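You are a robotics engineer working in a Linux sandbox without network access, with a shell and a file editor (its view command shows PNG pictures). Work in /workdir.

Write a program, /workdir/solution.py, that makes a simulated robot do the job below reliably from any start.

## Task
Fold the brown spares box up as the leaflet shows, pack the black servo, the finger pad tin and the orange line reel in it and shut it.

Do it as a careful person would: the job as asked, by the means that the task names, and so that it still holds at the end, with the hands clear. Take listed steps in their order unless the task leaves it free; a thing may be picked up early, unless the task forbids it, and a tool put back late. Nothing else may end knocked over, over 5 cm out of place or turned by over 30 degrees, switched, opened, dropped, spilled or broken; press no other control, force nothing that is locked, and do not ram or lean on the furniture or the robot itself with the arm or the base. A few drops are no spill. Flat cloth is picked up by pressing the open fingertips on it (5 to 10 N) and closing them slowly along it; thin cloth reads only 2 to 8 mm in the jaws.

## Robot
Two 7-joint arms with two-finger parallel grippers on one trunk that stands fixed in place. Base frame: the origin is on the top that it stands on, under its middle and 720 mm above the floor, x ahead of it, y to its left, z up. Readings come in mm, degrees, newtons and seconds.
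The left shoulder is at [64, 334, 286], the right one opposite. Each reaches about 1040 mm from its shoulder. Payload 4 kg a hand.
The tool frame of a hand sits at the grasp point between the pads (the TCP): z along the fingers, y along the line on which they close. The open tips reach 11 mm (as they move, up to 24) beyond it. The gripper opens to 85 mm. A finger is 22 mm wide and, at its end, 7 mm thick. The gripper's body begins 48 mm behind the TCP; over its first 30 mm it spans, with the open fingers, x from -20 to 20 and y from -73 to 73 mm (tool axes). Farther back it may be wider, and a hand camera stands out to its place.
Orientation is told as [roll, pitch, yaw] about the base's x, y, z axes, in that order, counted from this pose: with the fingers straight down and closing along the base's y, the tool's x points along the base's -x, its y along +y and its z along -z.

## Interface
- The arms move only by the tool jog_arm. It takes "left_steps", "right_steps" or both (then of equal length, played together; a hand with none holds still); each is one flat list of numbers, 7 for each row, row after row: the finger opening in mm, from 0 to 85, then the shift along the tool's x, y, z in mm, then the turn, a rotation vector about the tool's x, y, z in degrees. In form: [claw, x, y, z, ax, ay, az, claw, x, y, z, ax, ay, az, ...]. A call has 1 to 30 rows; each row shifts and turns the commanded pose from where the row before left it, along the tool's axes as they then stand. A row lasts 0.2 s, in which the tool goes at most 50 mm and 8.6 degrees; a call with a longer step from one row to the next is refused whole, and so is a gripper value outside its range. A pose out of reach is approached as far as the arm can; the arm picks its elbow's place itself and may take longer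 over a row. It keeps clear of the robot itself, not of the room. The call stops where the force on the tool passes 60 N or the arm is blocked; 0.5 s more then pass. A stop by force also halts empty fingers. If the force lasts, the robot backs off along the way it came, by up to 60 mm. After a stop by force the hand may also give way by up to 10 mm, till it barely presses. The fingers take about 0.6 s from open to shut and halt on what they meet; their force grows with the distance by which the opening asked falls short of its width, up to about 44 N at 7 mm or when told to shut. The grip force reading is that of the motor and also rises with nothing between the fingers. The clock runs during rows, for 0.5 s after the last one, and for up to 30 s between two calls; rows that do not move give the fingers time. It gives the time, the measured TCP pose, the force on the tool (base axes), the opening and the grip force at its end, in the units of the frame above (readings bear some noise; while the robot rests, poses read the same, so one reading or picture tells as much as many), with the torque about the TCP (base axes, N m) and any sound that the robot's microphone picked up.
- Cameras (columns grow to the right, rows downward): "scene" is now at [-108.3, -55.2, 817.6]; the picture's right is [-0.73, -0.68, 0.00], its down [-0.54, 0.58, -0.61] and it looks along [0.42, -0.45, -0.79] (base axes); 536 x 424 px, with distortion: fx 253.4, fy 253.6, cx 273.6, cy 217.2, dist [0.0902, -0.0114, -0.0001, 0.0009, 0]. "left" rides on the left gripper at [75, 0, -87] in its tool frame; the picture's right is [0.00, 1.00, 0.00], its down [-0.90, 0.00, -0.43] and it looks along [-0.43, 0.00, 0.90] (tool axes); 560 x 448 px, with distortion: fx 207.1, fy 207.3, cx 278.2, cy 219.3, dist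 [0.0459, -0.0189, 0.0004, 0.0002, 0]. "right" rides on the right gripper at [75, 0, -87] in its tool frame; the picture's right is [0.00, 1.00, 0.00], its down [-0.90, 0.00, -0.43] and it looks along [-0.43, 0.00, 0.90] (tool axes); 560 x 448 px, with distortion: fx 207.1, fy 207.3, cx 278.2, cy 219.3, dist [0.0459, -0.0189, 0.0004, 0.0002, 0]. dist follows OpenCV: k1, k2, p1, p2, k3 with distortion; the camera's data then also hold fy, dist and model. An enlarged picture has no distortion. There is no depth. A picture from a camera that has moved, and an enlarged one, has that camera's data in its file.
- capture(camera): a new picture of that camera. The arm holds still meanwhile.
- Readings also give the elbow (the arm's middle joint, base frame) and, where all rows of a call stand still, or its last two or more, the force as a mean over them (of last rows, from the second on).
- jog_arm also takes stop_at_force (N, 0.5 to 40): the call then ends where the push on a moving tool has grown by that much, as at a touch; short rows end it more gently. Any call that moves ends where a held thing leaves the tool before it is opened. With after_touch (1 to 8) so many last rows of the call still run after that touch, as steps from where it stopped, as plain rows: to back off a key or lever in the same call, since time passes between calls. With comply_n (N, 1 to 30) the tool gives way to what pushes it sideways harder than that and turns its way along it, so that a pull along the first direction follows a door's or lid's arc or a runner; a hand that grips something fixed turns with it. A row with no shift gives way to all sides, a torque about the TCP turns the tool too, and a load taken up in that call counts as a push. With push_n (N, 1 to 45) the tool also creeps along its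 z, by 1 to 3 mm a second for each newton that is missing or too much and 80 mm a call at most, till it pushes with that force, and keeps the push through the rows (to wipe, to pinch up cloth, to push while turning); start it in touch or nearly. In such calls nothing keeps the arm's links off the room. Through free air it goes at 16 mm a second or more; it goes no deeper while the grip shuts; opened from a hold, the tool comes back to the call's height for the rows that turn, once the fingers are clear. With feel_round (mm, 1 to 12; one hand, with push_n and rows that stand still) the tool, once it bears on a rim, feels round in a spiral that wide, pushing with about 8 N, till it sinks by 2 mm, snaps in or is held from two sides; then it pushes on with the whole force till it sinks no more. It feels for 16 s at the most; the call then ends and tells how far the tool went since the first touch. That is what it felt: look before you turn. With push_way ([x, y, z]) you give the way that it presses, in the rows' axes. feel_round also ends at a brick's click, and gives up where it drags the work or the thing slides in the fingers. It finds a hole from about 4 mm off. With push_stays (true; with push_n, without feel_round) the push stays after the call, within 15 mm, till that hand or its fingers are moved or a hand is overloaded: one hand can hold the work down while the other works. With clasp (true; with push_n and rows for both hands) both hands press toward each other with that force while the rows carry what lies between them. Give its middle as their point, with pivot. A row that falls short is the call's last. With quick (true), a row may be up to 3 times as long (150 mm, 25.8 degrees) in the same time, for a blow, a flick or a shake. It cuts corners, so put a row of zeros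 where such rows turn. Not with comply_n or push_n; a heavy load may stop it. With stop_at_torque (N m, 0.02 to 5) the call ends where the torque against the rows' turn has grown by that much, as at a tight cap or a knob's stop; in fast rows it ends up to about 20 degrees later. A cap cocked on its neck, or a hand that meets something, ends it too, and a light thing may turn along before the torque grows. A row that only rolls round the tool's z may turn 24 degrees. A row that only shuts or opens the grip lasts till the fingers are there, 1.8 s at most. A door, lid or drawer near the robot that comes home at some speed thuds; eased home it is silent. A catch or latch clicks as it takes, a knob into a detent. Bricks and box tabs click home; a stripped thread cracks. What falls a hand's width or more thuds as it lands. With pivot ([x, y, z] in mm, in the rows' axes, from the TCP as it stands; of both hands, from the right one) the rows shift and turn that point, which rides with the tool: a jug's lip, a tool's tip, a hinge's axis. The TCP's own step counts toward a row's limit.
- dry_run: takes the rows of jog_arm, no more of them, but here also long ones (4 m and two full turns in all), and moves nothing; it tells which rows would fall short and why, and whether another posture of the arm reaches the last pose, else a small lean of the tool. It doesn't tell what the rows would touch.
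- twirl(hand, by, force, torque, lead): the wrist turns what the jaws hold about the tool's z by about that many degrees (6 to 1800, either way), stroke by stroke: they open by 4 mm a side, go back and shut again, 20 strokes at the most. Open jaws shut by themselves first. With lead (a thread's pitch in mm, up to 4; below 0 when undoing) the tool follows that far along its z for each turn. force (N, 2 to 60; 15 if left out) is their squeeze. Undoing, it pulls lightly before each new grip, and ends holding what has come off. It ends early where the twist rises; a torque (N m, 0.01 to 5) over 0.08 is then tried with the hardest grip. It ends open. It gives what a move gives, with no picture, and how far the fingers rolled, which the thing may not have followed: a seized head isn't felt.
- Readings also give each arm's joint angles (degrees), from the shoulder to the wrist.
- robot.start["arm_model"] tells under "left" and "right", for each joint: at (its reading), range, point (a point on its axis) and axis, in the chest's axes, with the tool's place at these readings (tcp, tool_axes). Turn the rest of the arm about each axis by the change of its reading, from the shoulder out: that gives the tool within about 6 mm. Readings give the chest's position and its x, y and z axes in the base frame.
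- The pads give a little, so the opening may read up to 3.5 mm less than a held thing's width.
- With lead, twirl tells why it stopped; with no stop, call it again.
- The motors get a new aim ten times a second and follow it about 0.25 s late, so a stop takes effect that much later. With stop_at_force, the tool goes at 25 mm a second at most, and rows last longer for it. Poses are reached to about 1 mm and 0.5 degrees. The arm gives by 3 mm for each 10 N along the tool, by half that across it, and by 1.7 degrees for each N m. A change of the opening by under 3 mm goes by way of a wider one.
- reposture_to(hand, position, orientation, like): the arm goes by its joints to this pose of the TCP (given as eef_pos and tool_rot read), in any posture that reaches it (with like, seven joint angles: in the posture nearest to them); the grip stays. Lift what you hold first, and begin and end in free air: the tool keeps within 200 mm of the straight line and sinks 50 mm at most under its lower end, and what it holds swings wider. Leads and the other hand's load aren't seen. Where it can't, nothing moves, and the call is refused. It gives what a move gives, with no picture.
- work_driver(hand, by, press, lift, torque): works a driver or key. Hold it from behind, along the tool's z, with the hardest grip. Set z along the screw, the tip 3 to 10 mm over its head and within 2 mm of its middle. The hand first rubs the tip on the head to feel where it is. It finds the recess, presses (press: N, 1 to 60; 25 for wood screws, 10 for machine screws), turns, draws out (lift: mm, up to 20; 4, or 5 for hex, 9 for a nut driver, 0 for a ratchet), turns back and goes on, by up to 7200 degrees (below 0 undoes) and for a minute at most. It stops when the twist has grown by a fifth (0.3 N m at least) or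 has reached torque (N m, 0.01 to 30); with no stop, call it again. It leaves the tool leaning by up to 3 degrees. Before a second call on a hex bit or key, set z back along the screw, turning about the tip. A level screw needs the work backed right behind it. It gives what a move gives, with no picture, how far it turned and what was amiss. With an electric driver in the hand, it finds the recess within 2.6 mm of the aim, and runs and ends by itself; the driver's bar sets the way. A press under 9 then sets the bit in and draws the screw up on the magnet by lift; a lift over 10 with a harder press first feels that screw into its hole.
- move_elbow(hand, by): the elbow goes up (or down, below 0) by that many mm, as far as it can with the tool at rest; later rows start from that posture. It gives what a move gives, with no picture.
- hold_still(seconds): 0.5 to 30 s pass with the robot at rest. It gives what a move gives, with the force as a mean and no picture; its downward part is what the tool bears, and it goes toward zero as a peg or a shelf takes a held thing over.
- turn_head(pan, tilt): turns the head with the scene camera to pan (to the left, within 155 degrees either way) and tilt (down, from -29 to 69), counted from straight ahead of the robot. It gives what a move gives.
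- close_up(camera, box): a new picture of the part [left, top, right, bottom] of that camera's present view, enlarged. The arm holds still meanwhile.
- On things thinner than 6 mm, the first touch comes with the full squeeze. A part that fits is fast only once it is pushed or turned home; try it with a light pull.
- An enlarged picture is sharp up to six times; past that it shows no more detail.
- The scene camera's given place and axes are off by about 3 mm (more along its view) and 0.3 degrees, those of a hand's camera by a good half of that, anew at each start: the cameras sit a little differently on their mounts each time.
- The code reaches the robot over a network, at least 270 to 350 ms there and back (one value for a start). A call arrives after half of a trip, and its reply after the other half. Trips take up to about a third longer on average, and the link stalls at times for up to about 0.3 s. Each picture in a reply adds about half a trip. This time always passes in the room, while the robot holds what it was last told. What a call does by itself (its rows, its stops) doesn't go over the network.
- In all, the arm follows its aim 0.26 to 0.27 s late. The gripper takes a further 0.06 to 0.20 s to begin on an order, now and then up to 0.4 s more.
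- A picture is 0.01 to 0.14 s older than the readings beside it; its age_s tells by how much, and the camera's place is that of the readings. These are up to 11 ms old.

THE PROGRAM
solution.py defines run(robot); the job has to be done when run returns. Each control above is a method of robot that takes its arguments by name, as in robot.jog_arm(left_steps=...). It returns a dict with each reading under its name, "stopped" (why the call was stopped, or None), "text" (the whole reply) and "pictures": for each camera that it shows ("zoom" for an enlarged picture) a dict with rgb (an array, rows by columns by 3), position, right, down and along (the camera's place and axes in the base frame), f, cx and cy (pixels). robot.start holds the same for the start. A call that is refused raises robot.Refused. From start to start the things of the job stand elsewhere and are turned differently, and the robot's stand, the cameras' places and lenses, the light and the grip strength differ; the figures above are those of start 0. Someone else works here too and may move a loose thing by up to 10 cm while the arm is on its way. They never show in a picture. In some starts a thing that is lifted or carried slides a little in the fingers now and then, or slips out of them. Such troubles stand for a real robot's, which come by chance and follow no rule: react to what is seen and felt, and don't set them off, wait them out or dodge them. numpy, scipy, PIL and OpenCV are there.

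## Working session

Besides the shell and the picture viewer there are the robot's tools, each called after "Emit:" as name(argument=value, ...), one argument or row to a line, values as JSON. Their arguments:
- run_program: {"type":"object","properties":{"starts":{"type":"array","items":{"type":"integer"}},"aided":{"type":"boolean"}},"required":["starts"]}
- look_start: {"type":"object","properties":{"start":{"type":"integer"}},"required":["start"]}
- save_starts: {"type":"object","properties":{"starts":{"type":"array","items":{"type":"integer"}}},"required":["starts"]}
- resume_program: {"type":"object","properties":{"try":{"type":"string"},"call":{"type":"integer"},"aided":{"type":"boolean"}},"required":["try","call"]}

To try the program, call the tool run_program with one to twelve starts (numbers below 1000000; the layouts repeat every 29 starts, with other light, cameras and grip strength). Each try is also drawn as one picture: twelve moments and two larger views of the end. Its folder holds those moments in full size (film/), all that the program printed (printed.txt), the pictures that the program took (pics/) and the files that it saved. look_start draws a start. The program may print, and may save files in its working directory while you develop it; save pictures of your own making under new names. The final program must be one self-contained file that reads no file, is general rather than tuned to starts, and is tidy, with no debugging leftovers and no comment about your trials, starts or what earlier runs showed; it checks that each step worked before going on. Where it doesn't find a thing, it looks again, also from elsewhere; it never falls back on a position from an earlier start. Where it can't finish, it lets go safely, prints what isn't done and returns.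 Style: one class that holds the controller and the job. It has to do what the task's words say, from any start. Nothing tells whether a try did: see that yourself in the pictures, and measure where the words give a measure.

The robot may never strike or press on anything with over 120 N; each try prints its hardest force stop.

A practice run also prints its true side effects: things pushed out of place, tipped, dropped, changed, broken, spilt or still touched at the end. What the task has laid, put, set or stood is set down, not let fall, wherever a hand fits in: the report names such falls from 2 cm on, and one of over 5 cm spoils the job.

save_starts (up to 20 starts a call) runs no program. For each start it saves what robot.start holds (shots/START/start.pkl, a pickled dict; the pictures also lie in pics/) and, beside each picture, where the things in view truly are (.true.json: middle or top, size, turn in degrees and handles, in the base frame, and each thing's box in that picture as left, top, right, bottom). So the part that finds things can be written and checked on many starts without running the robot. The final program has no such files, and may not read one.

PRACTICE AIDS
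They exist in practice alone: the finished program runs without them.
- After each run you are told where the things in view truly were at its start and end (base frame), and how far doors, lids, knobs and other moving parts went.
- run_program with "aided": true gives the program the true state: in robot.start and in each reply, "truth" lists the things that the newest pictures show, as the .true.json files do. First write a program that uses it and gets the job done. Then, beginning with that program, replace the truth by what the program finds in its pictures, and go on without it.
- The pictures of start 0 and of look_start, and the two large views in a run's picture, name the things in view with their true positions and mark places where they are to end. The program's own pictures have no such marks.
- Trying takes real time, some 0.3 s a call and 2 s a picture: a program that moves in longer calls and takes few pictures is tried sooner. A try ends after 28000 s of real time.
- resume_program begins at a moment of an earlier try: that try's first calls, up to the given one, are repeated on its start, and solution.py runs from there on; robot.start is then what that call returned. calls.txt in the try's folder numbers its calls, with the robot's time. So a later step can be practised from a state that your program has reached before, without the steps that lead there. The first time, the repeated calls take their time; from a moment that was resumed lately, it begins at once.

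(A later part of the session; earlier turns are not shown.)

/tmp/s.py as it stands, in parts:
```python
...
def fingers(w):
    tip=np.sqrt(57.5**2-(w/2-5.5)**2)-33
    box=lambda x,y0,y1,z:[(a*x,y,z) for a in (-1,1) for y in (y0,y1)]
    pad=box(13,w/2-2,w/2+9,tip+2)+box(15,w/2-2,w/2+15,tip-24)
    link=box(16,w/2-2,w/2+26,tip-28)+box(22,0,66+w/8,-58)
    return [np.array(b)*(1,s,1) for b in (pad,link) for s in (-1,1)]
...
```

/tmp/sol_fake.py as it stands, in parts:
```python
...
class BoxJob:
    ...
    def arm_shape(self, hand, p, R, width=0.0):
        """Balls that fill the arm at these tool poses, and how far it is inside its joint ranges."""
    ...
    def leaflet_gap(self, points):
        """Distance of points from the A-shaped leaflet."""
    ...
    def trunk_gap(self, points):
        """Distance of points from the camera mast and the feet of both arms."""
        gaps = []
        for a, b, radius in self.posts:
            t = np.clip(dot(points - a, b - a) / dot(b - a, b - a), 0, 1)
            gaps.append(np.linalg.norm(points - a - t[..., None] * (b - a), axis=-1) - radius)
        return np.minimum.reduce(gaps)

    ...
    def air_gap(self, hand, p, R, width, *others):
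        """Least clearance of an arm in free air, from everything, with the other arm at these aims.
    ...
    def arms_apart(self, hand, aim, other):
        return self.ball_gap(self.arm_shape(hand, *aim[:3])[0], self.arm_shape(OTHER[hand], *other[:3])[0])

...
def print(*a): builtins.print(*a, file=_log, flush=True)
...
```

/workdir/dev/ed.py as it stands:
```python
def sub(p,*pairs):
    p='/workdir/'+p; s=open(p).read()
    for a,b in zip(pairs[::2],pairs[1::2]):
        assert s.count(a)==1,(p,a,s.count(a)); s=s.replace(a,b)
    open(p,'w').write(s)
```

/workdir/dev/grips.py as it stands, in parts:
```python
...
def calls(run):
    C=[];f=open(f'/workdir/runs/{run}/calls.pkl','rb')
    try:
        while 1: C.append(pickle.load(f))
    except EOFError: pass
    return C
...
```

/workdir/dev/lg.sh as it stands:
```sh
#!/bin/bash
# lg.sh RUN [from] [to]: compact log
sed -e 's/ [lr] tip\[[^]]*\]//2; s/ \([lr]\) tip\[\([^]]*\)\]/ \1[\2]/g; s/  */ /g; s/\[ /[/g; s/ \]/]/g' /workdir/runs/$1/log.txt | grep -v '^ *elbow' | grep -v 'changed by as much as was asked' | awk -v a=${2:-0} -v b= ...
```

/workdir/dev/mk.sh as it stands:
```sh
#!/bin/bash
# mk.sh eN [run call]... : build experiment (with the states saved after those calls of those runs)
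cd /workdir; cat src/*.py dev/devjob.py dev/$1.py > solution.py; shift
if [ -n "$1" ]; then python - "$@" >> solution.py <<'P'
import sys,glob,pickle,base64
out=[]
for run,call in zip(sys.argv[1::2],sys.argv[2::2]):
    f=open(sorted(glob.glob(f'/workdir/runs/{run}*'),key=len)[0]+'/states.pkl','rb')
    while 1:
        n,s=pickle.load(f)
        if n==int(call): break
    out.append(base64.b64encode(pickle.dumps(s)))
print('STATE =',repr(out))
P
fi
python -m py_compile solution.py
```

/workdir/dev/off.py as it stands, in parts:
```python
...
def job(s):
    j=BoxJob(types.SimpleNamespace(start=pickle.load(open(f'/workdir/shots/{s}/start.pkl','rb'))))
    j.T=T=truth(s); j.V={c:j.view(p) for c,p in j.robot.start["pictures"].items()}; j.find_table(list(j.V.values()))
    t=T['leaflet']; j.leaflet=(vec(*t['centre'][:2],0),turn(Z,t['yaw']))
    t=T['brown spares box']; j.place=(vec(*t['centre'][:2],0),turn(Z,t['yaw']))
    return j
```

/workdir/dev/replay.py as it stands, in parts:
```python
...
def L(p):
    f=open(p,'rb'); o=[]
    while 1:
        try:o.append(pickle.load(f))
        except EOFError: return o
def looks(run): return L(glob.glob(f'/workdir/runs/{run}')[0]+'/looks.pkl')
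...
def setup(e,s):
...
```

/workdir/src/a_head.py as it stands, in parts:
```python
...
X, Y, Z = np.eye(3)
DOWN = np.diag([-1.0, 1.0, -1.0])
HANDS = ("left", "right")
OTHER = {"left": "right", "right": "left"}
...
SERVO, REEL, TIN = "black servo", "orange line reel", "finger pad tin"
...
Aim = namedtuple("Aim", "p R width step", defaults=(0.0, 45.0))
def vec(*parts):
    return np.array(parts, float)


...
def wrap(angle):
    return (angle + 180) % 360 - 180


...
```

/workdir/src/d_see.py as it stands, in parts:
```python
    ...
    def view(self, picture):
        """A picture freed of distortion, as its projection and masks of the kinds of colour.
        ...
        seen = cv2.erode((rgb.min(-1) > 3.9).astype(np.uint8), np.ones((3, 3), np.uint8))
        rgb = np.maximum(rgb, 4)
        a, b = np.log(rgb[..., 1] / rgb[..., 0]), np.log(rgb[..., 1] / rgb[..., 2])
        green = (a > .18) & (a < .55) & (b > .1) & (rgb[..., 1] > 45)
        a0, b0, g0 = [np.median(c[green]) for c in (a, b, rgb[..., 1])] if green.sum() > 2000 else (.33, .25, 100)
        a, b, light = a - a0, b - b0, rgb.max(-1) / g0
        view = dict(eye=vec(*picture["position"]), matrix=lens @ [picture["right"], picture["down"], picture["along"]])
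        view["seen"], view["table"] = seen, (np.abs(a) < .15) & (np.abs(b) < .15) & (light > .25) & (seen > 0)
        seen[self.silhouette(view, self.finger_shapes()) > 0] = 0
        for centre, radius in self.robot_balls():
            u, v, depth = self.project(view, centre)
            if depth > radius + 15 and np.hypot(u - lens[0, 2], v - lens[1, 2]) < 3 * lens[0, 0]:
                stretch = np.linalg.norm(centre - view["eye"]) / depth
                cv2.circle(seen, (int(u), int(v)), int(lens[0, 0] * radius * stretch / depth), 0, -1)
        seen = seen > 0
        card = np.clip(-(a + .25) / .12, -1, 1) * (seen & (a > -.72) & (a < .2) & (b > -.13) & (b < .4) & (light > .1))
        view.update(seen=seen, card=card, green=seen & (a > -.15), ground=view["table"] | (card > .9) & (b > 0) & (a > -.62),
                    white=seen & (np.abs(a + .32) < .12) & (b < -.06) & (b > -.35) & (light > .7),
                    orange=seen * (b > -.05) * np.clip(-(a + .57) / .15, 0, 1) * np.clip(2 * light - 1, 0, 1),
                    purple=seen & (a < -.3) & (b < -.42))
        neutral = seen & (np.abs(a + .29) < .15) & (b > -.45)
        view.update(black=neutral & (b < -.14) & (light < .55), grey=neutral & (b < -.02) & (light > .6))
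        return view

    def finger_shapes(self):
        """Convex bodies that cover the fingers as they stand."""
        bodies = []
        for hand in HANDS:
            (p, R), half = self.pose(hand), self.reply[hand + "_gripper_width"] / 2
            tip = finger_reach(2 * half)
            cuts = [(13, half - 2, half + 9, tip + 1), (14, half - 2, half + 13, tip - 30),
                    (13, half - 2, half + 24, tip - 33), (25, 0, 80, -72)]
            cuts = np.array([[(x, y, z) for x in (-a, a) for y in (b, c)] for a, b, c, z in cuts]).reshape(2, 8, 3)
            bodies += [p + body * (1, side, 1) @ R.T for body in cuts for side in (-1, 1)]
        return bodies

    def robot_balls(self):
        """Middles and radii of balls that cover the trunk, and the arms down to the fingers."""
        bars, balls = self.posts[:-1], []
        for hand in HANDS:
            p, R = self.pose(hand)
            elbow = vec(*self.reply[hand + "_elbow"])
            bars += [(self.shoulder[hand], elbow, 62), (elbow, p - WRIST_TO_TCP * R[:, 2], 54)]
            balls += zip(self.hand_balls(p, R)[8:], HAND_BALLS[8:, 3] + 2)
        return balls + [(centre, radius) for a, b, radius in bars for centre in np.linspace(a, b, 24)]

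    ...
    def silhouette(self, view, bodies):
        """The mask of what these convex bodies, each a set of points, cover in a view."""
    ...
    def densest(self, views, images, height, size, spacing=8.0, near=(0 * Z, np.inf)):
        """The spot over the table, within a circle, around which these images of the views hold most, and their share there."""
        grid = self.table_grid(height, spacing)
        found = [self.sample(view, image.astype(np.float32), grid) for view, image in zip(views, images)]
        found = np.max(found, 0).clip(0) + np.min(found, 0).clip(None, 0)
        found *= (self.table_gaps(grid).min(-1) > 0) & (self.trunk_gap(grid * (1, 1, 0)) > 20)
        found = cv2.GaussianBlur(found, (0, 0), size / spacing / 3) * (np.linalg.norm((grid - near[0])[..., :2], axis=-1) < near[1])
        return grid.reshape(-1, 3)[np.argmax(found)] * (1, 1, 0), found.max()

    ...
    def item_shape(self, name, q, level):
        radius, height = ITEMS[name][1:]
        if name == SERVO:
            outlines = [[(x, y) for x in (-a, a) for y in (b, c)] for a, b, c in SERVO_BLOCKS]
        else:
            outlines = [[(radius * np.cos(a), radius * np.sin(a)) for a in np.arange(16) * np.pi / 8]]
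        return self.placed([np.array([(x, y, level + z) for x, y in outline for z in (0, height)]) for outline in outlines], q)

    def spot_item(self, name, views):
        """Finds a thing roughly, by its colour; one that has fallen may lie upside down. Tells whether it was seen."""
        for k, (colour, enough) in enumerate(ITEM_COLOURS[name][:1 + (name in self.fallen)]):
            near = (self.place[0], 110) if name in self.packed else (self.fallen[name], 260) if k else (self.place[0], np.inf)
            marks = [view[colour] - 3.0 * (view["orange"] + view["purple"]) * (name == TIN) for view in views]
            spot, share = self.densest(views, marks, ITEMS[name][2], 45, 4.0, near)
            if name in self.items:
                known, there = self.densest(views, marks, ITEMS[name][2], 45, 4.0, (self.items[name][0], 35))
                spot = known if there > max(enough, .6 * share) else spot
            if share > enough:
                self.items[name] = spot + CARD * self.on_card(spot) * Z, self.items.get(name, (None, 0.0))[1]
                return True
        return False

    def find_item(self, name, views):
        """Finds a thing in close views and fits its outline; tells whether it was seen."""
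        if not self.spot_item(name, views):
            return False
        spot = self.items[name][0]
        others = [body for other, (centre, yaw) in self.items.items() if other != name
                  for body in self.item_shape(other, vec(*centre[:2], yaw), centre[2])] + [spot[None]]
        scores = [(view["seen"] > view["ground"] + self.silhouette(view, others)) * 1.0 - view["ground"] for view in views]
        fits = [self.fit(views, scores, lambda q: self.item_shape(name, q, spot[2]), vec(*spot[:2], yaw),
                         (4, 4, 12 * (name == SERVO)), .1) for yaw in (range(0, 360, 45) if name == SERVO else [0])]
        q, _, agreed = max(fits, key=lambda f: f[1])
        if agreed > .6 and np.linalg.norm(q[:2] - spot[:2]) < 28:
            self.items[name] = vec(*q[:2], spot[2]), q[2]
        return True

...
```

View /tmp/o.png

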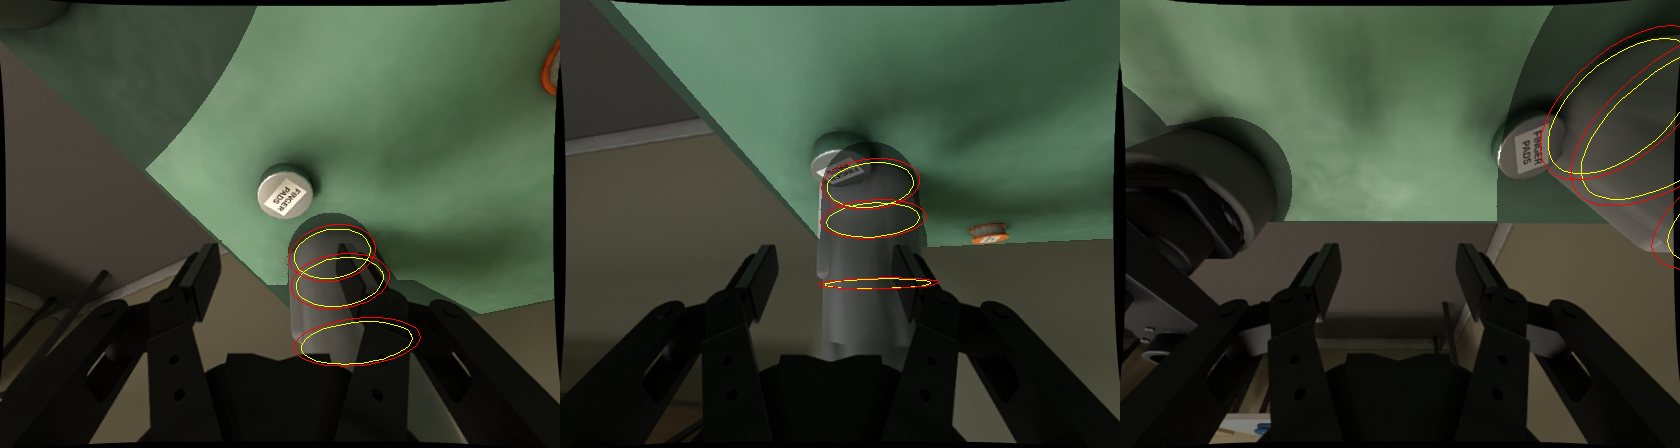

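```bash
cd /workdir; python - <<'E'
import sys; sys.path.insert(0,'dev')
from ed import sub
sub('src/d_see.py','self.silhouette(view, self.finger_shapes())','self.silhouette(view, self.robot_shapes())',
'''    def finger_shapes(self):
        """Convex bodies that cover the fingers as they stand."""
        bodies = []
''','''    def robot_shapes(self):
        """Convex bodies that cover the feet of the arms, and the fingers as they stand."""
        bodies = [np.array([foot + (*(radius * point), z) for point in CIRCLE for z in np.linspace(0, top[2], 8)])
                  for foot, top, radius in self.posts[:2]]
''','''balls that cover the trunk, and the arms down to the fingers."""
        bars, balls = self.posts[:-1], []''','''balls that cover the mast, and the arms down to the fingers."""
        bars, balls = self.posts[2:-1], []''',
'''outlines = [[(radius * np.cos(a), radius * np.sin(a)) for a in np.arange(16) * np.pi / 8]]''','outlines = [radius * CIRCLE]',
'black=neutral & (b < -.14) & (light < .55), grey=neutral & (b < -.02) & (light > .6)','black=neutral & (b < -.08) & (light < .9), grey=neutral & (b < -.02) & (light > .7)',
'(self.trunk_gap(grid * (1, 1, 0)) > 20)','(self.trunk_gap(grid * (1, 1, 0)) > 0)',
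'''            marks = [view[colour] - 3.0 * (view["orange"] + view["purple"]) * (name == TIN) for view in views]
''','''            marks = [view[colour] - 3.0 * (view["orange"] + view["purple"]) * (name == TIN) for view in views]
            if k:
                marks = [mark * (1 - self.beside(view, name)) - .6 * view["table"] for mark, view in zip(marks, views)]
''','''        others = [body for other, (centre, yaw) in self.items.items() if other != name
                  for body in self.item_shape(other, vec(*centre[:2], yaw), centre[2])] + [spot[None]]
        scores = [(view["seen"] > view["ground"] + self.silhouette(view, others)) * 1.0 - view["ground"] for view in views]
''','''        scores = [(view["seen"] > view["ground"] + self.beside(view, name)) * 1.0 - view["ground"] for view in views]
''','''    def spot_item(self''','''    def beside(self, view, name):
        """The mask of the other things in a view."""
        return self.silhouette(view, [Z[None]] + [body for other, (centre, yaw) in self.items.items() if other != name
                                                  for body in self.item_shape(other, vec(*centre[:2], yaw), centre[2])])

    def spot_item(self''')
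sub('src/a_head.py','HANDS = ("left", "right")','CIRCLE = np.array([(np.cos(a), np.sin(a)) for a in np.arange(16) * np.pi / 8])\nHANDS = ("left", "right")')
E
cat dev/off.py | head -20; bash dev/mk.sh e20; cat > /tmp/v.py <<'E'
import sys; sys.path.insert(0,'/workdir/dev')
from replay import *
for run,s in (('065_start1',1),('065_start22',22),('065_start13',13),('065_start3',3)):
    for e in looks(run):
        if e[1]=='item':
            j=setup(e,s); name=e[4][0]; t=j.T[name]; ok=j.find_item(name,j.views)
            print(e[0],name[:6],ok and (j.items[name][0][:2]-t['centre'][:2]).round().astype(int),round(wrap(2*(j.items[name][1]-t['yaw']))/2) if name==SERVO else '',end='; ')
    print()
E
python /tmp/v.py; dev/lg.sh 065_start25 0 57 | sed 's/ e\[[^]]*\]//g' | cut -c1-140 | grep -v STOP
```

```text
import sys,pickle,json,time,types
sys.path.insert(0,'/workdir/dev')
import glob
src=''.join(open(f).read() for f in sorted(glob.glob('/workdir/src/*.py')))
exec(src)
from maps import truth
np.set_printoptions(precision=1,suppress=True,linewidth=200)
def job(s):
    j=BoxJob(types.SimpleNamespace(start=pickle.load(open(f'/workdir/shots/{s}/start.pkl','rb'))))
    j.T=T=truth(s); j.V={c:j.view(p) for c,p in j.robot.start["pictures"].items()}; j.find_table(list(j.V.values()))
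    t=T['leaflet']; j.leaflet=(vec(*t['centre'][:2],0),turn(Z,t['yaw']))
    t=T['brown spares box']; j.place=(vec(*t['centre'][:2],0),turn(Z,t['yaw']))
    return j
5 black  [3 1] -1; 8 black  [2 2] 0; 19 black  [2 4] 1; 22 finger [0 0] ; 40 orange [2 1] ; 50 orange [2 0] ; 240 black  [2 3] 1; 252 black  [-8 -2] 2; 255 finger [-9 12] ; 260 finger False ; 265 finger [-9 12] ; 271 finger False ; 276 finger [  2 -10] ; 288 finger [ 6 -2] ; 302 finger [  1 -10] ; 308 finger [ 4 -5] ; 322 finger [  0 -11] ; 336 finger [-9 12] ; 349 finger [  2 -12] ; 364 finger [  1 -11] ; 378 finger [-9 12] ; 383 finger False ; 388 finger [-9 12] ; 400 finger [  2 -11] ; 415 finger [  2 -12] ; 429 finger [-9 12] ; 439 finger [  2 -11] ; 454 finger [  2 -11] ; 
6 black  [ 0 -3] -2; 16 black  [ 0 -2] 2; 209 black  [ 1 -4] -90; 228 black  [0 2] -4; 248 black  [0 1] -2; 259 black  [0 1] 0; 278 black  [0 1] 0; 298 black  [2 5] 10; 308 black  [0 2] -2; 318 black  [-3  0] 0; 320 finger [ 0 -1] ; 330 finger [-7 -6] ; 332 orange [ 0 -2] ; 342 orange [1 0] ; 
7 black  [-2 -3] -2; 14 black  [ 0 -1] 4; 25 black  [ 0 -2] 0; 27 finger [2 1] ; 39 finger [-3  3] ; 107 black  [-1 -1] 0; 118 black  [ 0 -1] 0; 120 orange [2 0] ; 131 orange [2 0] ; 323 black  [0 0] -3; 334 black  [0 0] 0; 339 finger [-3 -1] ; 353 finger [1 1] ; 356 orange [2 0] ; 367 orange [3 0] ; 
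6 finger [-2  1] ; 17 finger [ 0 -2] ; 21 orange [ 0 -2] ; 34 orange [-1  2] ; 106 black  [2 2] 4; 117 black  [2 2] 0; 251 black  [2 2] 0; 264 black  [-3  3] 2; 266 finger [ 1 -4] ; 278 finger [-2 -2] ; 280 orange [0 0] ; 293 orange [0 1] ; 
2 2.8 survey [64. -89. -0.5] [431. -208.5 0.] {'BS': array([8., -434.]), 'FPT': array([220., -406.]), 'OLR': array([324., -486.])}
 leaflet error [9. 1.5] 0.1
2 PLAN [64, -89, 0]RS [239, 142, -14]LS,RBE [304, 202, -43]RFE,LFE [310, 185, -53]LBE [185, 29, 7]FW,RLW,LLW [212, -109, -1]LF,BW,lid cpu 79
2 3 CARRY black servo [8. -434.] 65
6 42 black servo [-2. -430. 0.] -8 err [-1. -2.] 4 tilt 0
13 56 . set down: r[16.5 -345.8 11.6] F[0 -1 0] | | box [-9. -0.] -0.5 
16 59 black servo [71. -517.5 0.] 2 err [0. 0.5] 2 tilt 0
16 59 CARRY finger pad tin [220. -406.] 56
18 63 finger pad tin [202. -418. 0.] 0 err [-1. 1.] -0 tilt 0
25 77 . set down: r[160.3 -341.8 10.5] F[0 0 1] | | box [-9. -0.] -0.5 
28 80 finger pad tin [220. -522. 0.] 0 err [0. 0.] -0 tilt 0
 in must_move < bring < bring < take_up < take_up < fold_flap < fold
34 98 . setback: a move ended early (stopped in row 6 (left hand): the force on the tool passed its limit at 87 N (the readings are from aft
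41 104 box [53.5 -90. -1.1] moved 10.7 WIDE err [-2.1 -1.] -0.1 
41 PLAN [54, -90, -1]RS [170, 266, 79]LS,RFE,LFE,LBE [260, 169, 146]RBE,FW,RLW,LF [279, 212, 127]LLW,BW [195, 166, 91]lid cpu 105
 in must_move < bring < bring < take_up < take_up < fold_flap < fold
42 129 . setback: a move ended early (stopped in row 6 (left hand): the force on the tool passed its limit at 73 N (the readings are from af
48 133 box [55. -92. -0.9] moved 2.6 WIDE err [-0.2 -3.] 0.1 
48 PLAN [55, -92, -1]RS [239, 142, -14]LS,RBE [261, 187, -67]LBE [310, 185, -53]LFE [170, 265, 73]RFE,FW [347, 205, 93]RLW,LLW,LF,BW [195, 1
 in must_move < bring < bring < take_up < take_up < fold_flap < fold
49 166 . setback: a move ended early (stopped in row 5 (left hand): the force on the tool passed its limit at 63 N (the readings are from af
55 170 box [57.5 -89.5 -1.] moved 3.6 WIDE err [2.1 -0.5] 0.0 
55 PLAN [58, -89, -1]RS [331, 168, -46]LS,RFE,LFE,RBE,LBE,FW,RLW,LLW,LF,BW [73, 158, -95]lid cpu 203
 in must_move < bring < bring < take_up < take_up < fold_flap < fold
56 184 . setback: a move ended early (stopped in row 4 (left hand): the force on the tool passed its limit at 60 N (the readings are from af
Not finished, as too many setbacks. Not folded: right side, left side, right front ear, left front ear, right back ear, left back ear, front
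END 202.7 cpu 203 [] 
```

```bash
cd /workdir; grep -a "STOP" runs/065_start25/log.txt | head -1 | cut -c1-300; grep -a -A3 "PLAN\|STEP RS" runs/062_start25/log.txt | head -12 | cut -c1-200; cat > /tmp/v.py <<'E'
import sys; sys.path.insert(0,'/workdir/dev')
from replay import *
for name,a,b,r in L('runs/065_start25/calls.pkl'):
    if r.get('stopped'):
        print(b['left_eef_pos'],r['left_eef_pos'],r['left_tool_rot'],r['left_elbow'],r['left_joint angles'],r['right_eef_pos'],r['right_elbow']); print(r['stopped']); print({k:v for k,v in r.items() if not k.startswith(('left_','right_','chest','text','stopped'))})
        break
E
python /tmp/v.py; ls runs/065_start25/film
```

```text
13 STOP jog_arm stopped in row 11 (right hand): the force on the tool changed by as much as was asked; the commanded pose now 
2 PLAN [64, -89, 0]RS [225, 105, -23]LS,RFE,RBE [248, 172, -77]LBE [169, 181, -54]LFE [188, 36, 6]FW,RLW,LLW [212, -109, -1]LF,BW,lid cpu 280
2 3 CARRY black servo [   8. -434.] 65
  elbow right 62 46.5 21.7
6 40   black servo [  -2. -430.    0.] -9 err [-1. -2.] 2 tilt 0
--
29 PLAN [54, -89, -1]RS [216, 137, -40]LS,RFE,RBE [331, 168, -46]LFE,LBE [185, 29, 7]FW,RLW,LLW [212, -109, -1]LF,BW,lid cpu 747
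  elbow right 50 -45.8 -26.0
  elbow right 65 -61.8 -28.4
  elbow right 46 -36.6 -19.7
--
41 144 STEP RS 25 left at [164.  30.] 0 [1, 0] hold [-83.  30.] -132 [-25, 0]
42 148   . down: l tip[161.3  30.9  -0.3] e[1 0 3] F[-1  2  6] r tip[-73.2  28.9   5.6] e[-2  0  9] F[-2  1 34] |  
[537.2, -88.6, 345.1] [537.2, -88.6, 345.0] [0.2, -0.1, 50.1] [328.9, 94.7, 507.8] [41.4, 58.2, 7.7, 3.7, -7.4, 118.3, 89.1] [61.3, -519.9, 28.8] [-157.5, -551.1, 569.8]
stopped in row 11 (right hand): the force on the tool changed by as much as was asked; the commanded pose now lies on the row's line, as far along as the tool got
{'time': 55.8, "right joints allow a turn about the tool's z of": [230.0, -260.0], 'head pan, tilt': [-36.6, 61.5]}
00_0s.png
01_36s.png
02_48s.png
03_63s.png
04_77s.png
05_90s.png
06_101s.png
07_129s.png
08_134s.png
09_167s.png
10_184s.png
11_203s.png
```

View /workdir/runs/065_start25/film.png

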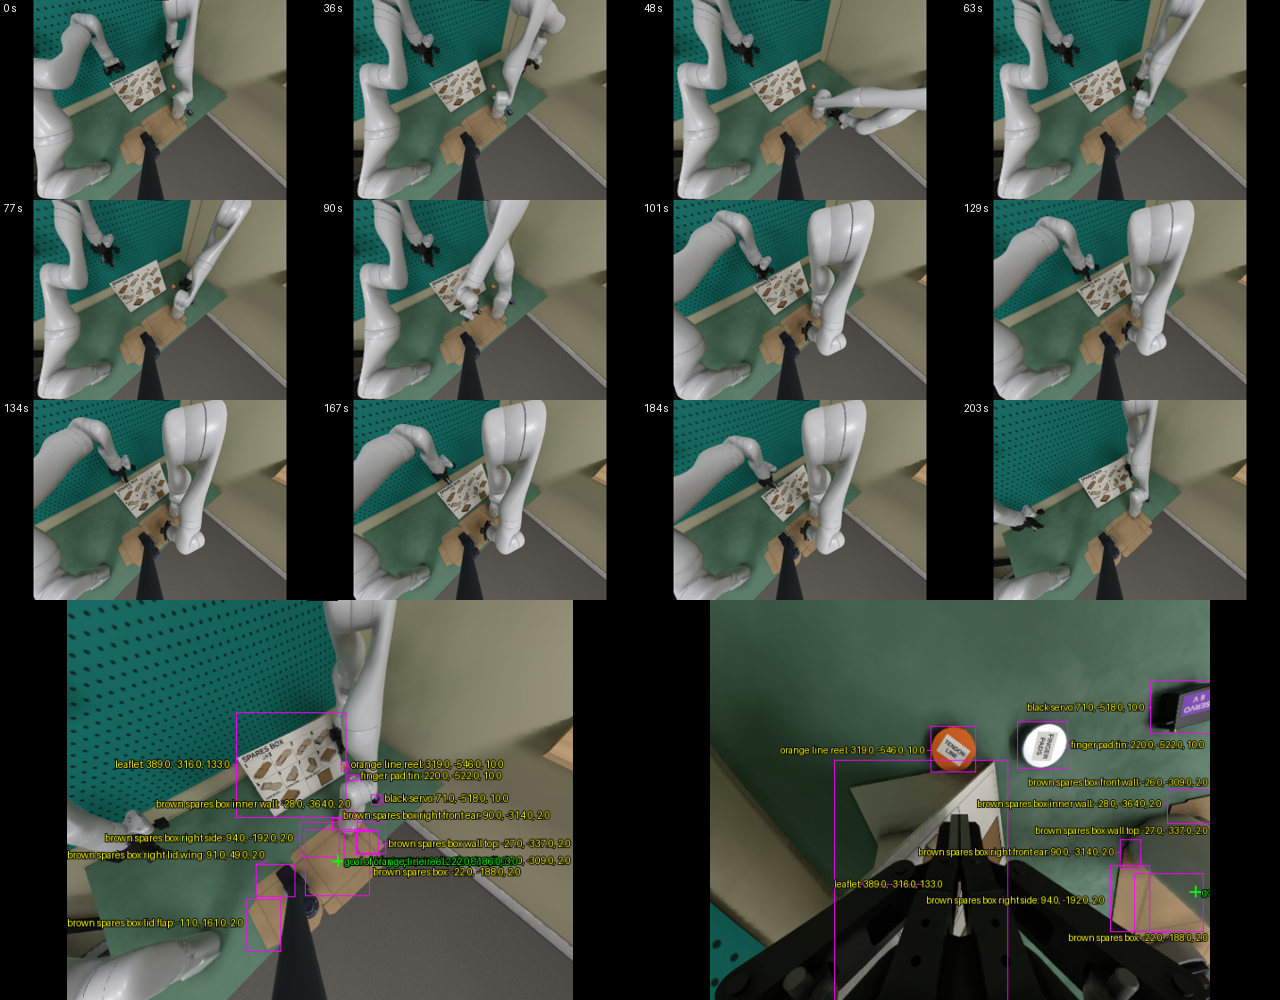

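```bash
cd /workdir; cat > /tmp/v.py <<'E'
import sys; sys.path.insert(0,'/workdir/dev')
from replay import *
S=dict(L('runs/065_start25/states.pkl'))
j=job(25)
for name,a,b,r in L('runs/065_start25/calls.pkl'):
    if 'limit' in str(r.get('stopped')):
        print(b['left_eef_pos'],b['left_tool_rot'],r['left_eef_pos'],r['left_tool_rot'],r['left_elbow'],r['left_wrist_force']); print(r['stopped'][:400])
        st=S[33]; j.__dict__.update({k:v for k,v in st.items() if k!='radii'}); j.aim={h:Aim(*x) for h,x in j.aim.items()}
        p,R=j.aim['left'][:2]
        for row in np.reshape(a['left_steps'],(-1,7)):
            p=p+R@row[1:4]; R=R@Rotation.from_rotvec(np.radians(row[4:])).as_matrix()
            balls,ease=j.arm_shape('left',p,R); print(p.round(),round(float(ease)),(j.leaflet_gap(balls)-j.radii).min().round(),j.air_gap('left',p,R,0.,j.aim['right']).round(),j.arms_apart('left',Aim(p,R),j.aim['right']).round())
        break
E
python /tmp/v.py
```

```text
[537.2, -88.6, 345.0] [0.2, -0.1, 50.1] [423.1, -132.4, 289.3] [-4.2, -3.1, 30.2] [211.0, 130.6, 625.6] [-0.1, 0.8, 1.6]
stopped in row 6 (left hand): the force on the tool passed its limit at 87 N (the readings are from after the stop); the commanded pose is now the measured one
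[ 507. -103.  320.] 0 40.0 -70.0 373.0
[ 477. -115.  295.] 23 5.0 -40.0 339.0
[ 446. -125.  270.] 46 7.0 -10.0 304.0
[ 415. -134.  244.] 62 23.0 15.0 273.0
[ 384. -141.  218.] 66 39.0 31.0 246.0
[ 352. -145.  192.] 63 54.0 46.0 223.0
[ 321. -148.  166.] 61 70.0 62.0 208.0
[ 289. -149.  139.] 59 85.0 69.0 190.0
[ 258. -148.  112.] 56 100.0 60.0 159.0
[ 228. -145.   84.] 54 114.0 32.0 125.0
```

```bash
cd /workdir; dev/lg.sh 065_start13 0 16 | cut -c1-200; dev/lg.sh 065_start13 58 100 | cut -c1-200 | grep -v "^ in"
```

```text
3 4.6 survey [218. 221. -18.8] [508.5 189. 0.] {'BS': array([40., -210.]), 'FPT': array([140., -230.]), 'OLR': array([368., -126.])}
 leaflet error [-0.5 -1.] 0.0
3 PLAN [187, 105, -19]LS,RS,RBE [198, 102, -9]RFE [327, -128, 53]LFE,LBE,FW,RLW,LLW,LF,BW [328, -141, 18]lid cpu 25
3 5 CARRY black servo [40. -210.] 71
7 38 black servo [42. -214. 0.] -26 err [-2. -3.] -2 tilt 0
12 KEY left hand out of reach, approached as far as the arm can row 7 (row 7: the arm would meet the other arm; short by 16.0 mm and 3.0 degrees)
12 53 CARRY black servo [42. -214.] 80
14 57 black servo [44. -212. 0.] -20 err [0. -1.] 4 tilt 0
58 142 box [191.7 122.7 -22.7] moved 3.2 err [0.2 -4.1] 0.2 
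62 148 box [190.7 111.2 -24.] moved 8.1 err [1.4 -3.3] 0.0 
68 160 box [193.2 115.7 -23.7] moved 5.2 err [2.3 1.8] 0.2 
68 160 STEP LS 10 right at [-164. 60.] 180 [-1, 0] hold [73. 62.] -89 [23, 5]
69 164 . down: r[-161.5 59.8 -0.] e[-1 1 3] F[0 -1 6] e[0 0 11] F[-1 1 29] | 
70 166 . push: r[-153.3 59.4 -0.1] e[-14 -1 4] F[-18 0 5] e[8 -1 15] F[9 -1 37] | 
71 169 . pried: r[-145.2 59.4 26.6] e[-15 0 4] F[-19 -1 6] e[9 -2 15] F[8 0 37] | LS33 
72 175 . upright: r[-135.7 61.1 26.2] e[-35 1 -7] F[-48 1 -22] e[14 -6 16] F[16 -8 38] | LFE-3 LS38 | box [3. -5.] -2.3 
73 STOP jog_arm stopped in row 3 (right hand): the force on the tool passed its limit at 60 N (the readings are from after the
73 176 . setback: a move ended early (stopped in row 3 (right hand): the force on the tool passed its limit at 60 N (the readings are from after the stop); the commanded 
78 180 box [216.2 97.7 -27.2] moved 31.0 err [2.4 2.3] -0.2 
78 PLAN [216, 98, -27]RS [192, 9, 24]LS,RFE,RBE [327, -128, 53]LFE,LBE,FW,RLW,LLW,LF,BW [328, -141, 18]lid cpu 49
82 206 box [214.7 98.7 -27.6] moved 2.1 err [0.1 2.5] -0.6 
82 206 STEP RS 26 left at [164. 55.] 0 [1, -12] hold [-77. 56.] 135 [-12, -9]
83 211 . down: l[160.5 60.3 0.6] e[1 0 2] F[1 0 6] e[-3 4 16] F[2 -4 35] | 
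84 213 . push: l[150.5 59.8 0.5] e[10 -1 4] F[13 0 6] e[-12 7 19] F[-10 0 38] | 
85 216 . pried: l[142.2 60.1 27.2] e[13 -1 4] F[19 1 5] e[-12 7 19] F[-10 0 39] | RS33 
86 222 . upright: l[101.3 59.7 34.3] e[4 0 0] F[5 -1 2] e[-9 6 18] F[-6 0 37] | RS92 
87 224 . over 151.1: l[70. 59.6 21.] e[10 -2 13] F[11 2 27] e[-9 6 18] F[-5 0 37] | RS149 RBE-31 RFE-31 
88 226 . over 163.4: l[66.4 59.8 13.9] e[6 -2 12] F[7 1 27] e[-9 6 18] F[-6 0 36] | RS161 RBE-79 RFE-79 
91 229 box [215.2 97.2 -27.] moved 2.5 err [1.2 3.1] 0.0 
91 229 . done right side: | RS85 RBE-38 RFE-38 
91 229 CARRY black servo [197. -339.5] 80
96 KEY left hand out of reach, approached as far as the arm can row 11 (row 11: the arm would meet the other arm; short by 20.0 mm and 1.0 degrees)
96 248 CARRY black servo [197. -339.5] 80
98 KEY left hand out of reach, approached as far as the arm can row 1 (row 1: the arm would meet the other arm; short by 10.0 mm and 7.0 degrees)
98 251 . setback: a move ended early (out of reach): | 
```

```bash
cd /workdir; for s in "22 343 383" "3 296 358"; do set -- $s; dev/lg.sh 065_start$1 $2 $3 | awk '/STEP BW|STEP lid/{f=1} f' | sed 's/ e\[[^]]*\]//g' | cut -c1-150; done
```

```text
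347 729 STEP BW 22 left at [81. 277.] -91 [-9, 4] hold [-34. -61.] 90 [15, -2]
350 740 . raised: l[84.4 113.7 172.2] F[0 3 2] | RBE89 BW80 LBE89 RLW97 lid-4 LF16 | box [-3. 2.] -1.5 
352 744 . let go: l[84.5 224.8 116.6] F[0 1 0] w30.6/0.1 | RBE86 LBE84 RLW98 LLW101 lid3 LF36 | box [-4. 2.] -0.5 
355 747 box [237.7 -306.4 10.5] moved 0.5 err [3.6 -1.7] 0.5 LF58/36 BW24/80
355 747 . done back wall: | 
361 762 box [235.2 -302.9 10.] moved 4.6 err [1. 2.2] -0.0 LF58/36
361 762 STEP lid 21 left at [4. 367.] 62 [10, 10] hold [5. -117.] -92 [12, -22]
362 767 . behind: l[-0.1 360.5 41.4] F[0 0 1] F[0 0 0] | BW28 
363 772 . raise: l[0.5 105.6 193.1] F[0 0 -1] F[0 -1 0] | BW82 lid12 LF48 
364 776 . raise: l[0.1 80.8 67.5] F[-1 1 3] F[0 0 0] | RBE90 BW90 LBE90 lid54 
365 779 . clamp: l[-0.3 86.1 56.9] F[-2 2 29] F[0 0 0] | lid61 
366 780 . feel: r[-0.6 -108.3 37.7] F[0 -5 2] | 
367 783 . tuck 20: r[-0.4 -113.8 57.3] F[1 -3 0] | lid58 LF61 
368 785 . tuck 0: r[-0.3 -94.4 56.9] F[0 -4 0] | lid54 LF90 
369 788 . lower: l[0.6 88.6 58.2] F[0 7 32] F[1 -3 -1] | lid60 LF56 
371 794 . felt: l[0.6 90.2 52.8] F[0 2 3] F[-1 -2 2] | RS90 BW88 lid95 LF-138 
372 797 . press: l[0.6 90.4 52.8] F[-1 2 3] F[-5 -10 31] | RLW99 LF-140 
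375 800 box [230.7 -282.9 9.7] moved 20.5 err [1. 1.2] -0.3 LF45/-81
382 812 box [230.7 -281.9 9.7] moved 1.0 err [1.1 2.1] -0.3 LF46/-80 BW75/53
382 812 . done lid: | LS90 RBE87 BW53 LBE87 RLW100 lid58 LF-80 
 in fold
382 812 . setback: the lid did not stay folded: | 
299 690 STEP BW 18 left at [81. 277.] -91 [-9, 4] hold [7. -59.] -90 [16, 2]
302 702 . raised: l[83.6 116. 170.6] F[3 6 3] | RLW99 lid-18 BW90 LF20 
304 707 . let go: l[80.4 218.2 122.1] F[-1 -1 1] w29.9/0.1 | lid6 LF39 
307 710 box [312.8 -113.2 54.6] moved 4.0 err [0.8 -1.4] 0.6 LBE90/83 LF58/39 BW30/90
307 710 . done back wall: | 
307 710 SLIDE right 6 at [91.5 -47.6 47.4] z [0. -0.5 -0.9]
311 724 box [310.8 -113.7 53.9] moved 3.1 err [-1.9 -0.] -0.1 LF58/39 BW24/32
317 735 box [326. -141.2 18.4] moved 2.1 err [-0.7 0.3] 0.4 LF58/39 BW24/31
322 746 box [328.5 -142.7 18.7] moved 3.0 err [1.6 -1.9] 0.7 LF58/39
322 746 STEP lid 20 left at [8. 367.] 64 [20, 10] hold [10. -118.] -95 [23, -21]
323 751 . behind: l[-0. 361.7 41.4] F[0 0 0] F[0 0 0] | BW31 
324 756 . raise: l[1.1 105.2 194.2] F[0 1 0] F[0 0 0] | lid17 LF45 
325 760 . raise: l[-1.7 80.6 69.3] F[1 0 2] F[0 1 0] | RBE90 lid54 BW90 LF44 LBE90 
326 763 . clamp: l[-1.6 85.4 59.5] F[-2 3 37] F[-1 -1 0] | lid57 
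327 764 . feel: r[-0.5 -106.7 38.] F[0 -5 0] | lid56 LF46 
328 767 . tuck 20: r[-0.5 -110.8 59.] F[-1 1 0] | lid86 LF42 
329 769 . tuck 0: r[0.7 -92.6 60.6] F[-1 -3 3] | lid90 BW87 LF25 
330 772 . lower: l[-2. 87. 54.1] F[0 0 21] F[0 0 0] | lid89 LF34 
332 777 . felt: l[-2. 87.1 54.1] F[0 1 22] F[0 0 -1] | LF35 
333 781 . press: l[-2. 87. 53.8] F[-1 1 21] F[1 -3 8] | lid92 LF-2 
336 783 box [325.5 -140.7 18.5] moved 3.6 err [0.1 0.6] 0.5 LF44/18
345 811 box [379. -301.5 -161.6] moved 565.5 WIDE err [-0.1 1.1] -179.6 LF46/19 BW74/50 lid65/56
345 811 . done lid: | RBE87 lid56 BW50 LF19 LBE86 LLW99 
 in fold
345 811 . setback: the lid did not stay folded: | 
351 850 box [327.5 -139. 18.4] moved 566.3 WIDE err [2.3 1.6] 0.4 LF46/19
351 PLAN [328, -139, 18]lid cpu 125
355 876 box [327. -143. 19.1] moved 4.6 err [1.7 -2.] 1.1 LF45/19 lid48/56
355 876 STEP lid 19 left at [8. 367.] 64 [20, 10] hold [5. -117.] -92 [12, -22]
356 881 . behind: l[-3.9 358.1 40.7] F[0 0 -1] F[1 0 0] | 
357 887 . raise: l[0.1 104.7 194.4] F[0 0 -1] F[0 0 0] | 
358 STOP jog_arm stopped in row 10 (left hand): the force on the tool passed its limit at 68 N (the readings are from after the
 in must_move < shut_lid < fold
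358 890 . setback: a move ended early (stopped in row 10 (left hand): the force on the tool passed its limit at 68 N (the readings are from after the 
```

```bash
cd /workdir; for s in 0 13 26; do dev/lg.sh 065_start$s | awk '/STEP lid/{f=1} f' | grep -E "STEP|raise|clamp|feel|tuck|lower|felt|press" | sed 's/ e\[[^]]*\]//2' | cut -c1-130; done; cat > /tmp/v.py <<'E'
import sys; sys.path.insert(0,'/workdir/dev')
from replay import *
S=dict(L('runs/065_start22/states.pkl'))
C=[c for c in L('runs/065_start22/calls.pkl') if 775<c[3]['time']<798]
o,B=S[366]['place']
for name,a,b,r in C:
    R=Rotation.from_euler("xyz", r["left_tool_rot"], degrees=True).as_matrix()@DOWN
    print(r['time'],(vec(*r['left_eef_pos'])+24.2*R[:,2]-o)@B,np.degrees(np.arcsin(-R[:,2]@B)),vec(*r['left_wrist_force'])@B,vec(*r['left_wrist_torque'])@B*100)
E
python /tmp/v.py; ls runs/065_start22/pics | tail -5
```

```text
265 574 STEP lid 20 left at [4. 370.] -88 [10, 24] hold [-5. -117.] -88 [-12, -22]
267 586 . raise: l[-0.2 105.5 196.7] e[0 2 1] F[0 1 0] F[0 0 1] | lid9 
268 589 . raise: l[0.1 79.8 69.7] e[0 2 1] F[0 1 2] F[0 0 0] | LBE90 BW90 lid49 
269 592 . clamp: l[1.3 86.4 55.7] e[-4 -7 26] F[1 1 26] F[-1 0 -1] | lid65 LF47 
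270 594 . feel: r[-1. -108.2 37.3] e[-2 -4 1] F[0 -3 0] | LFE91 
271 596 . tuck 20: r[-0.2 -113.7 56.4] e[0 -1 0] F[-1 -2 -1] | lid62 LF70 
272 598 . tuck 0: r[0.4 -92.9 55.7] e[0 0 -1] F[-1 -1 0] | lid64 LF102 
273 602 . lower: l[1.5 89.1 52.1] e[-4 -4 22] F[-1 0 23] F[-1 -1 0] | BW87 lid88 LF90 
275 607 . felt: l[1.6 88.9 52.] e[-4 -5 22] F[0 0 24] F[-1 -1 1] | lid89 LF89 
276 610 . press: l[1.6 88.5 51.7] e[-4 -5 21] F[-1 -1 23] F[1 0 0] | lid94 LF86 
399 933 STEP lid 14 left at [8. 368.] 93 [20, 18] hold [5. -117.] -92 [12, -22]
401 944 . raise: l[-1.9 104.3 195.2] e[-2 1 0] F[-1 0 1] F[0 0 0] | RBE89 BW77 lid18 
402 947 . raise: l[-0.3 79.4 68.6] e[0 1 0] F[-1 0 3] F[-1 0 0] | BW90 lid55 LBE90 
403 950 . clamp: l[-0.3 87.5 55.9] e[2 -4 16] F[0 0 28] F[0 1 -1] | lid67 
404 951 . feel: r[0.5 -107.1 37.9] e[1 -2 1] F[0 -4 0] | 
405 954 . tuck 20: r[0.4 -110.9 57.9] e[0 1 1] F[0 -1 -1] | LF71 
406 956 . tuck 0: r[0.2 -91.5 57.1] e[0 0 0] F[2 -3 0] | BW88 lid66 LF98 
407 959 . lower: l[0.5 89.6 52.2] e[2 -2 11] F[1 1 20] F[0 0 0] | lid88 LF90 
409 965 . felt: l[0.2 89.4 52.2] e[2 -2 11] F[0 1 20] F[1 0 0] | lid89 
410 968 . press: l[-0.1 89.2 52.] e[2 -2 11] F[1 0 20] F[0 0 1] | lid93 LF87 
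303 656 STEP lid 18 left at [4. 369.] 120 [10, 18] hold [0. -117.] -90 [0, -22]
305 666 . raise: l[-0.6 105. 193.1] e[-1 0 -1] F[1 2 0] F[0 1 0] | lid9 LF44 
306 670 . raise: l[-0.5 81.2 67.4] e[0 1 0] F[0 0 3] F[0 0 0] | RBE90 BW90 LBE90 lid52 
307 673 . clamp: l[-0.5 88. 53.7] e[-5 -5 22] F[2 0 24] F[1 -1 1] | lid71 
308 674 . feel: r[1.8 -108.5 36.5] e[1 -4 2] F[1 -5 0] | RFE91 LF47 
309 677 . tuck 20: r[0.5 -114.2 55.] e[0 -1 0] F[1 -2 1] | lid69 LF68 
310 679 . tuck 0: r[0.6 -94.2 54.9] e[0 -1 0] F[1 -3 0] | lid66 LF99 
311 682 . lower: l[-0.6 90.3 51.] e[-6 -3 20] F[0 1 23] F[-1 0 0] | BW88 lid93 LF87 
313 687 . felt: l[-0.3 90.2 51.] e[-5 -3 20] F[-1 1 22] F[1 0 1] | lid94 LF86 
314 691 . press: l[-0.2 90. 50.9] e[-5 -3 20] F[0 1 23] F[0 0 0] | 
775.9 [ 0.1 80.8 67.6] [10.1 10.2 75.6] [-0.7  1.1  2.9] [-5.7  2.   0. ]
778.6 [-0.3 86.1 57. ] [ 9.3 25.8 62.3] [-1.8  2.  29.3] [-8.2 -0.6  2. ]
780.1 [-0.1 86.3 56.8] [ 9.3 25.7 62.4] [-1.7  2.3 30.3] [-10.7  -3.2  -2. ]
782.8 [ 0.1 86.3 56.7] [ 9.4 26.1 62. ] [-1.   3.8 30.2] [-30.5   5.4  -5. ]
784.8 [ 0.2 87.4 58.1] [ 9.7 26.4 61.6] [-1.2  6.7 30.9] [-54.5  24.8  -6. ]
788.3 [ 0.6 88.6 58.2] [10.3  5.9 78.1] [ 0.1  6.9 31.5] [-30.1  19.5  -1. ]
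790.6 [ 0.7 89.8 52.6] [10.   5.1 78.8] [ 0.3  4.  24.6] [1.4 7.9 2. ]
793.9 [ 0.6 90.2 52.8] [ 9.9  4.8 79. ] [-0.4  2.   3.4] [ 7.9 -1.4  1. ]
797.4 [ 0.6 90.4 52.8] [ 9.8  4.8 79.1] [-0.9  2.   2.7] [ 9.8 -1.7 -1. ]
450_right.png
453_left.json
453_left.png
454_right.json
454_right.png
```

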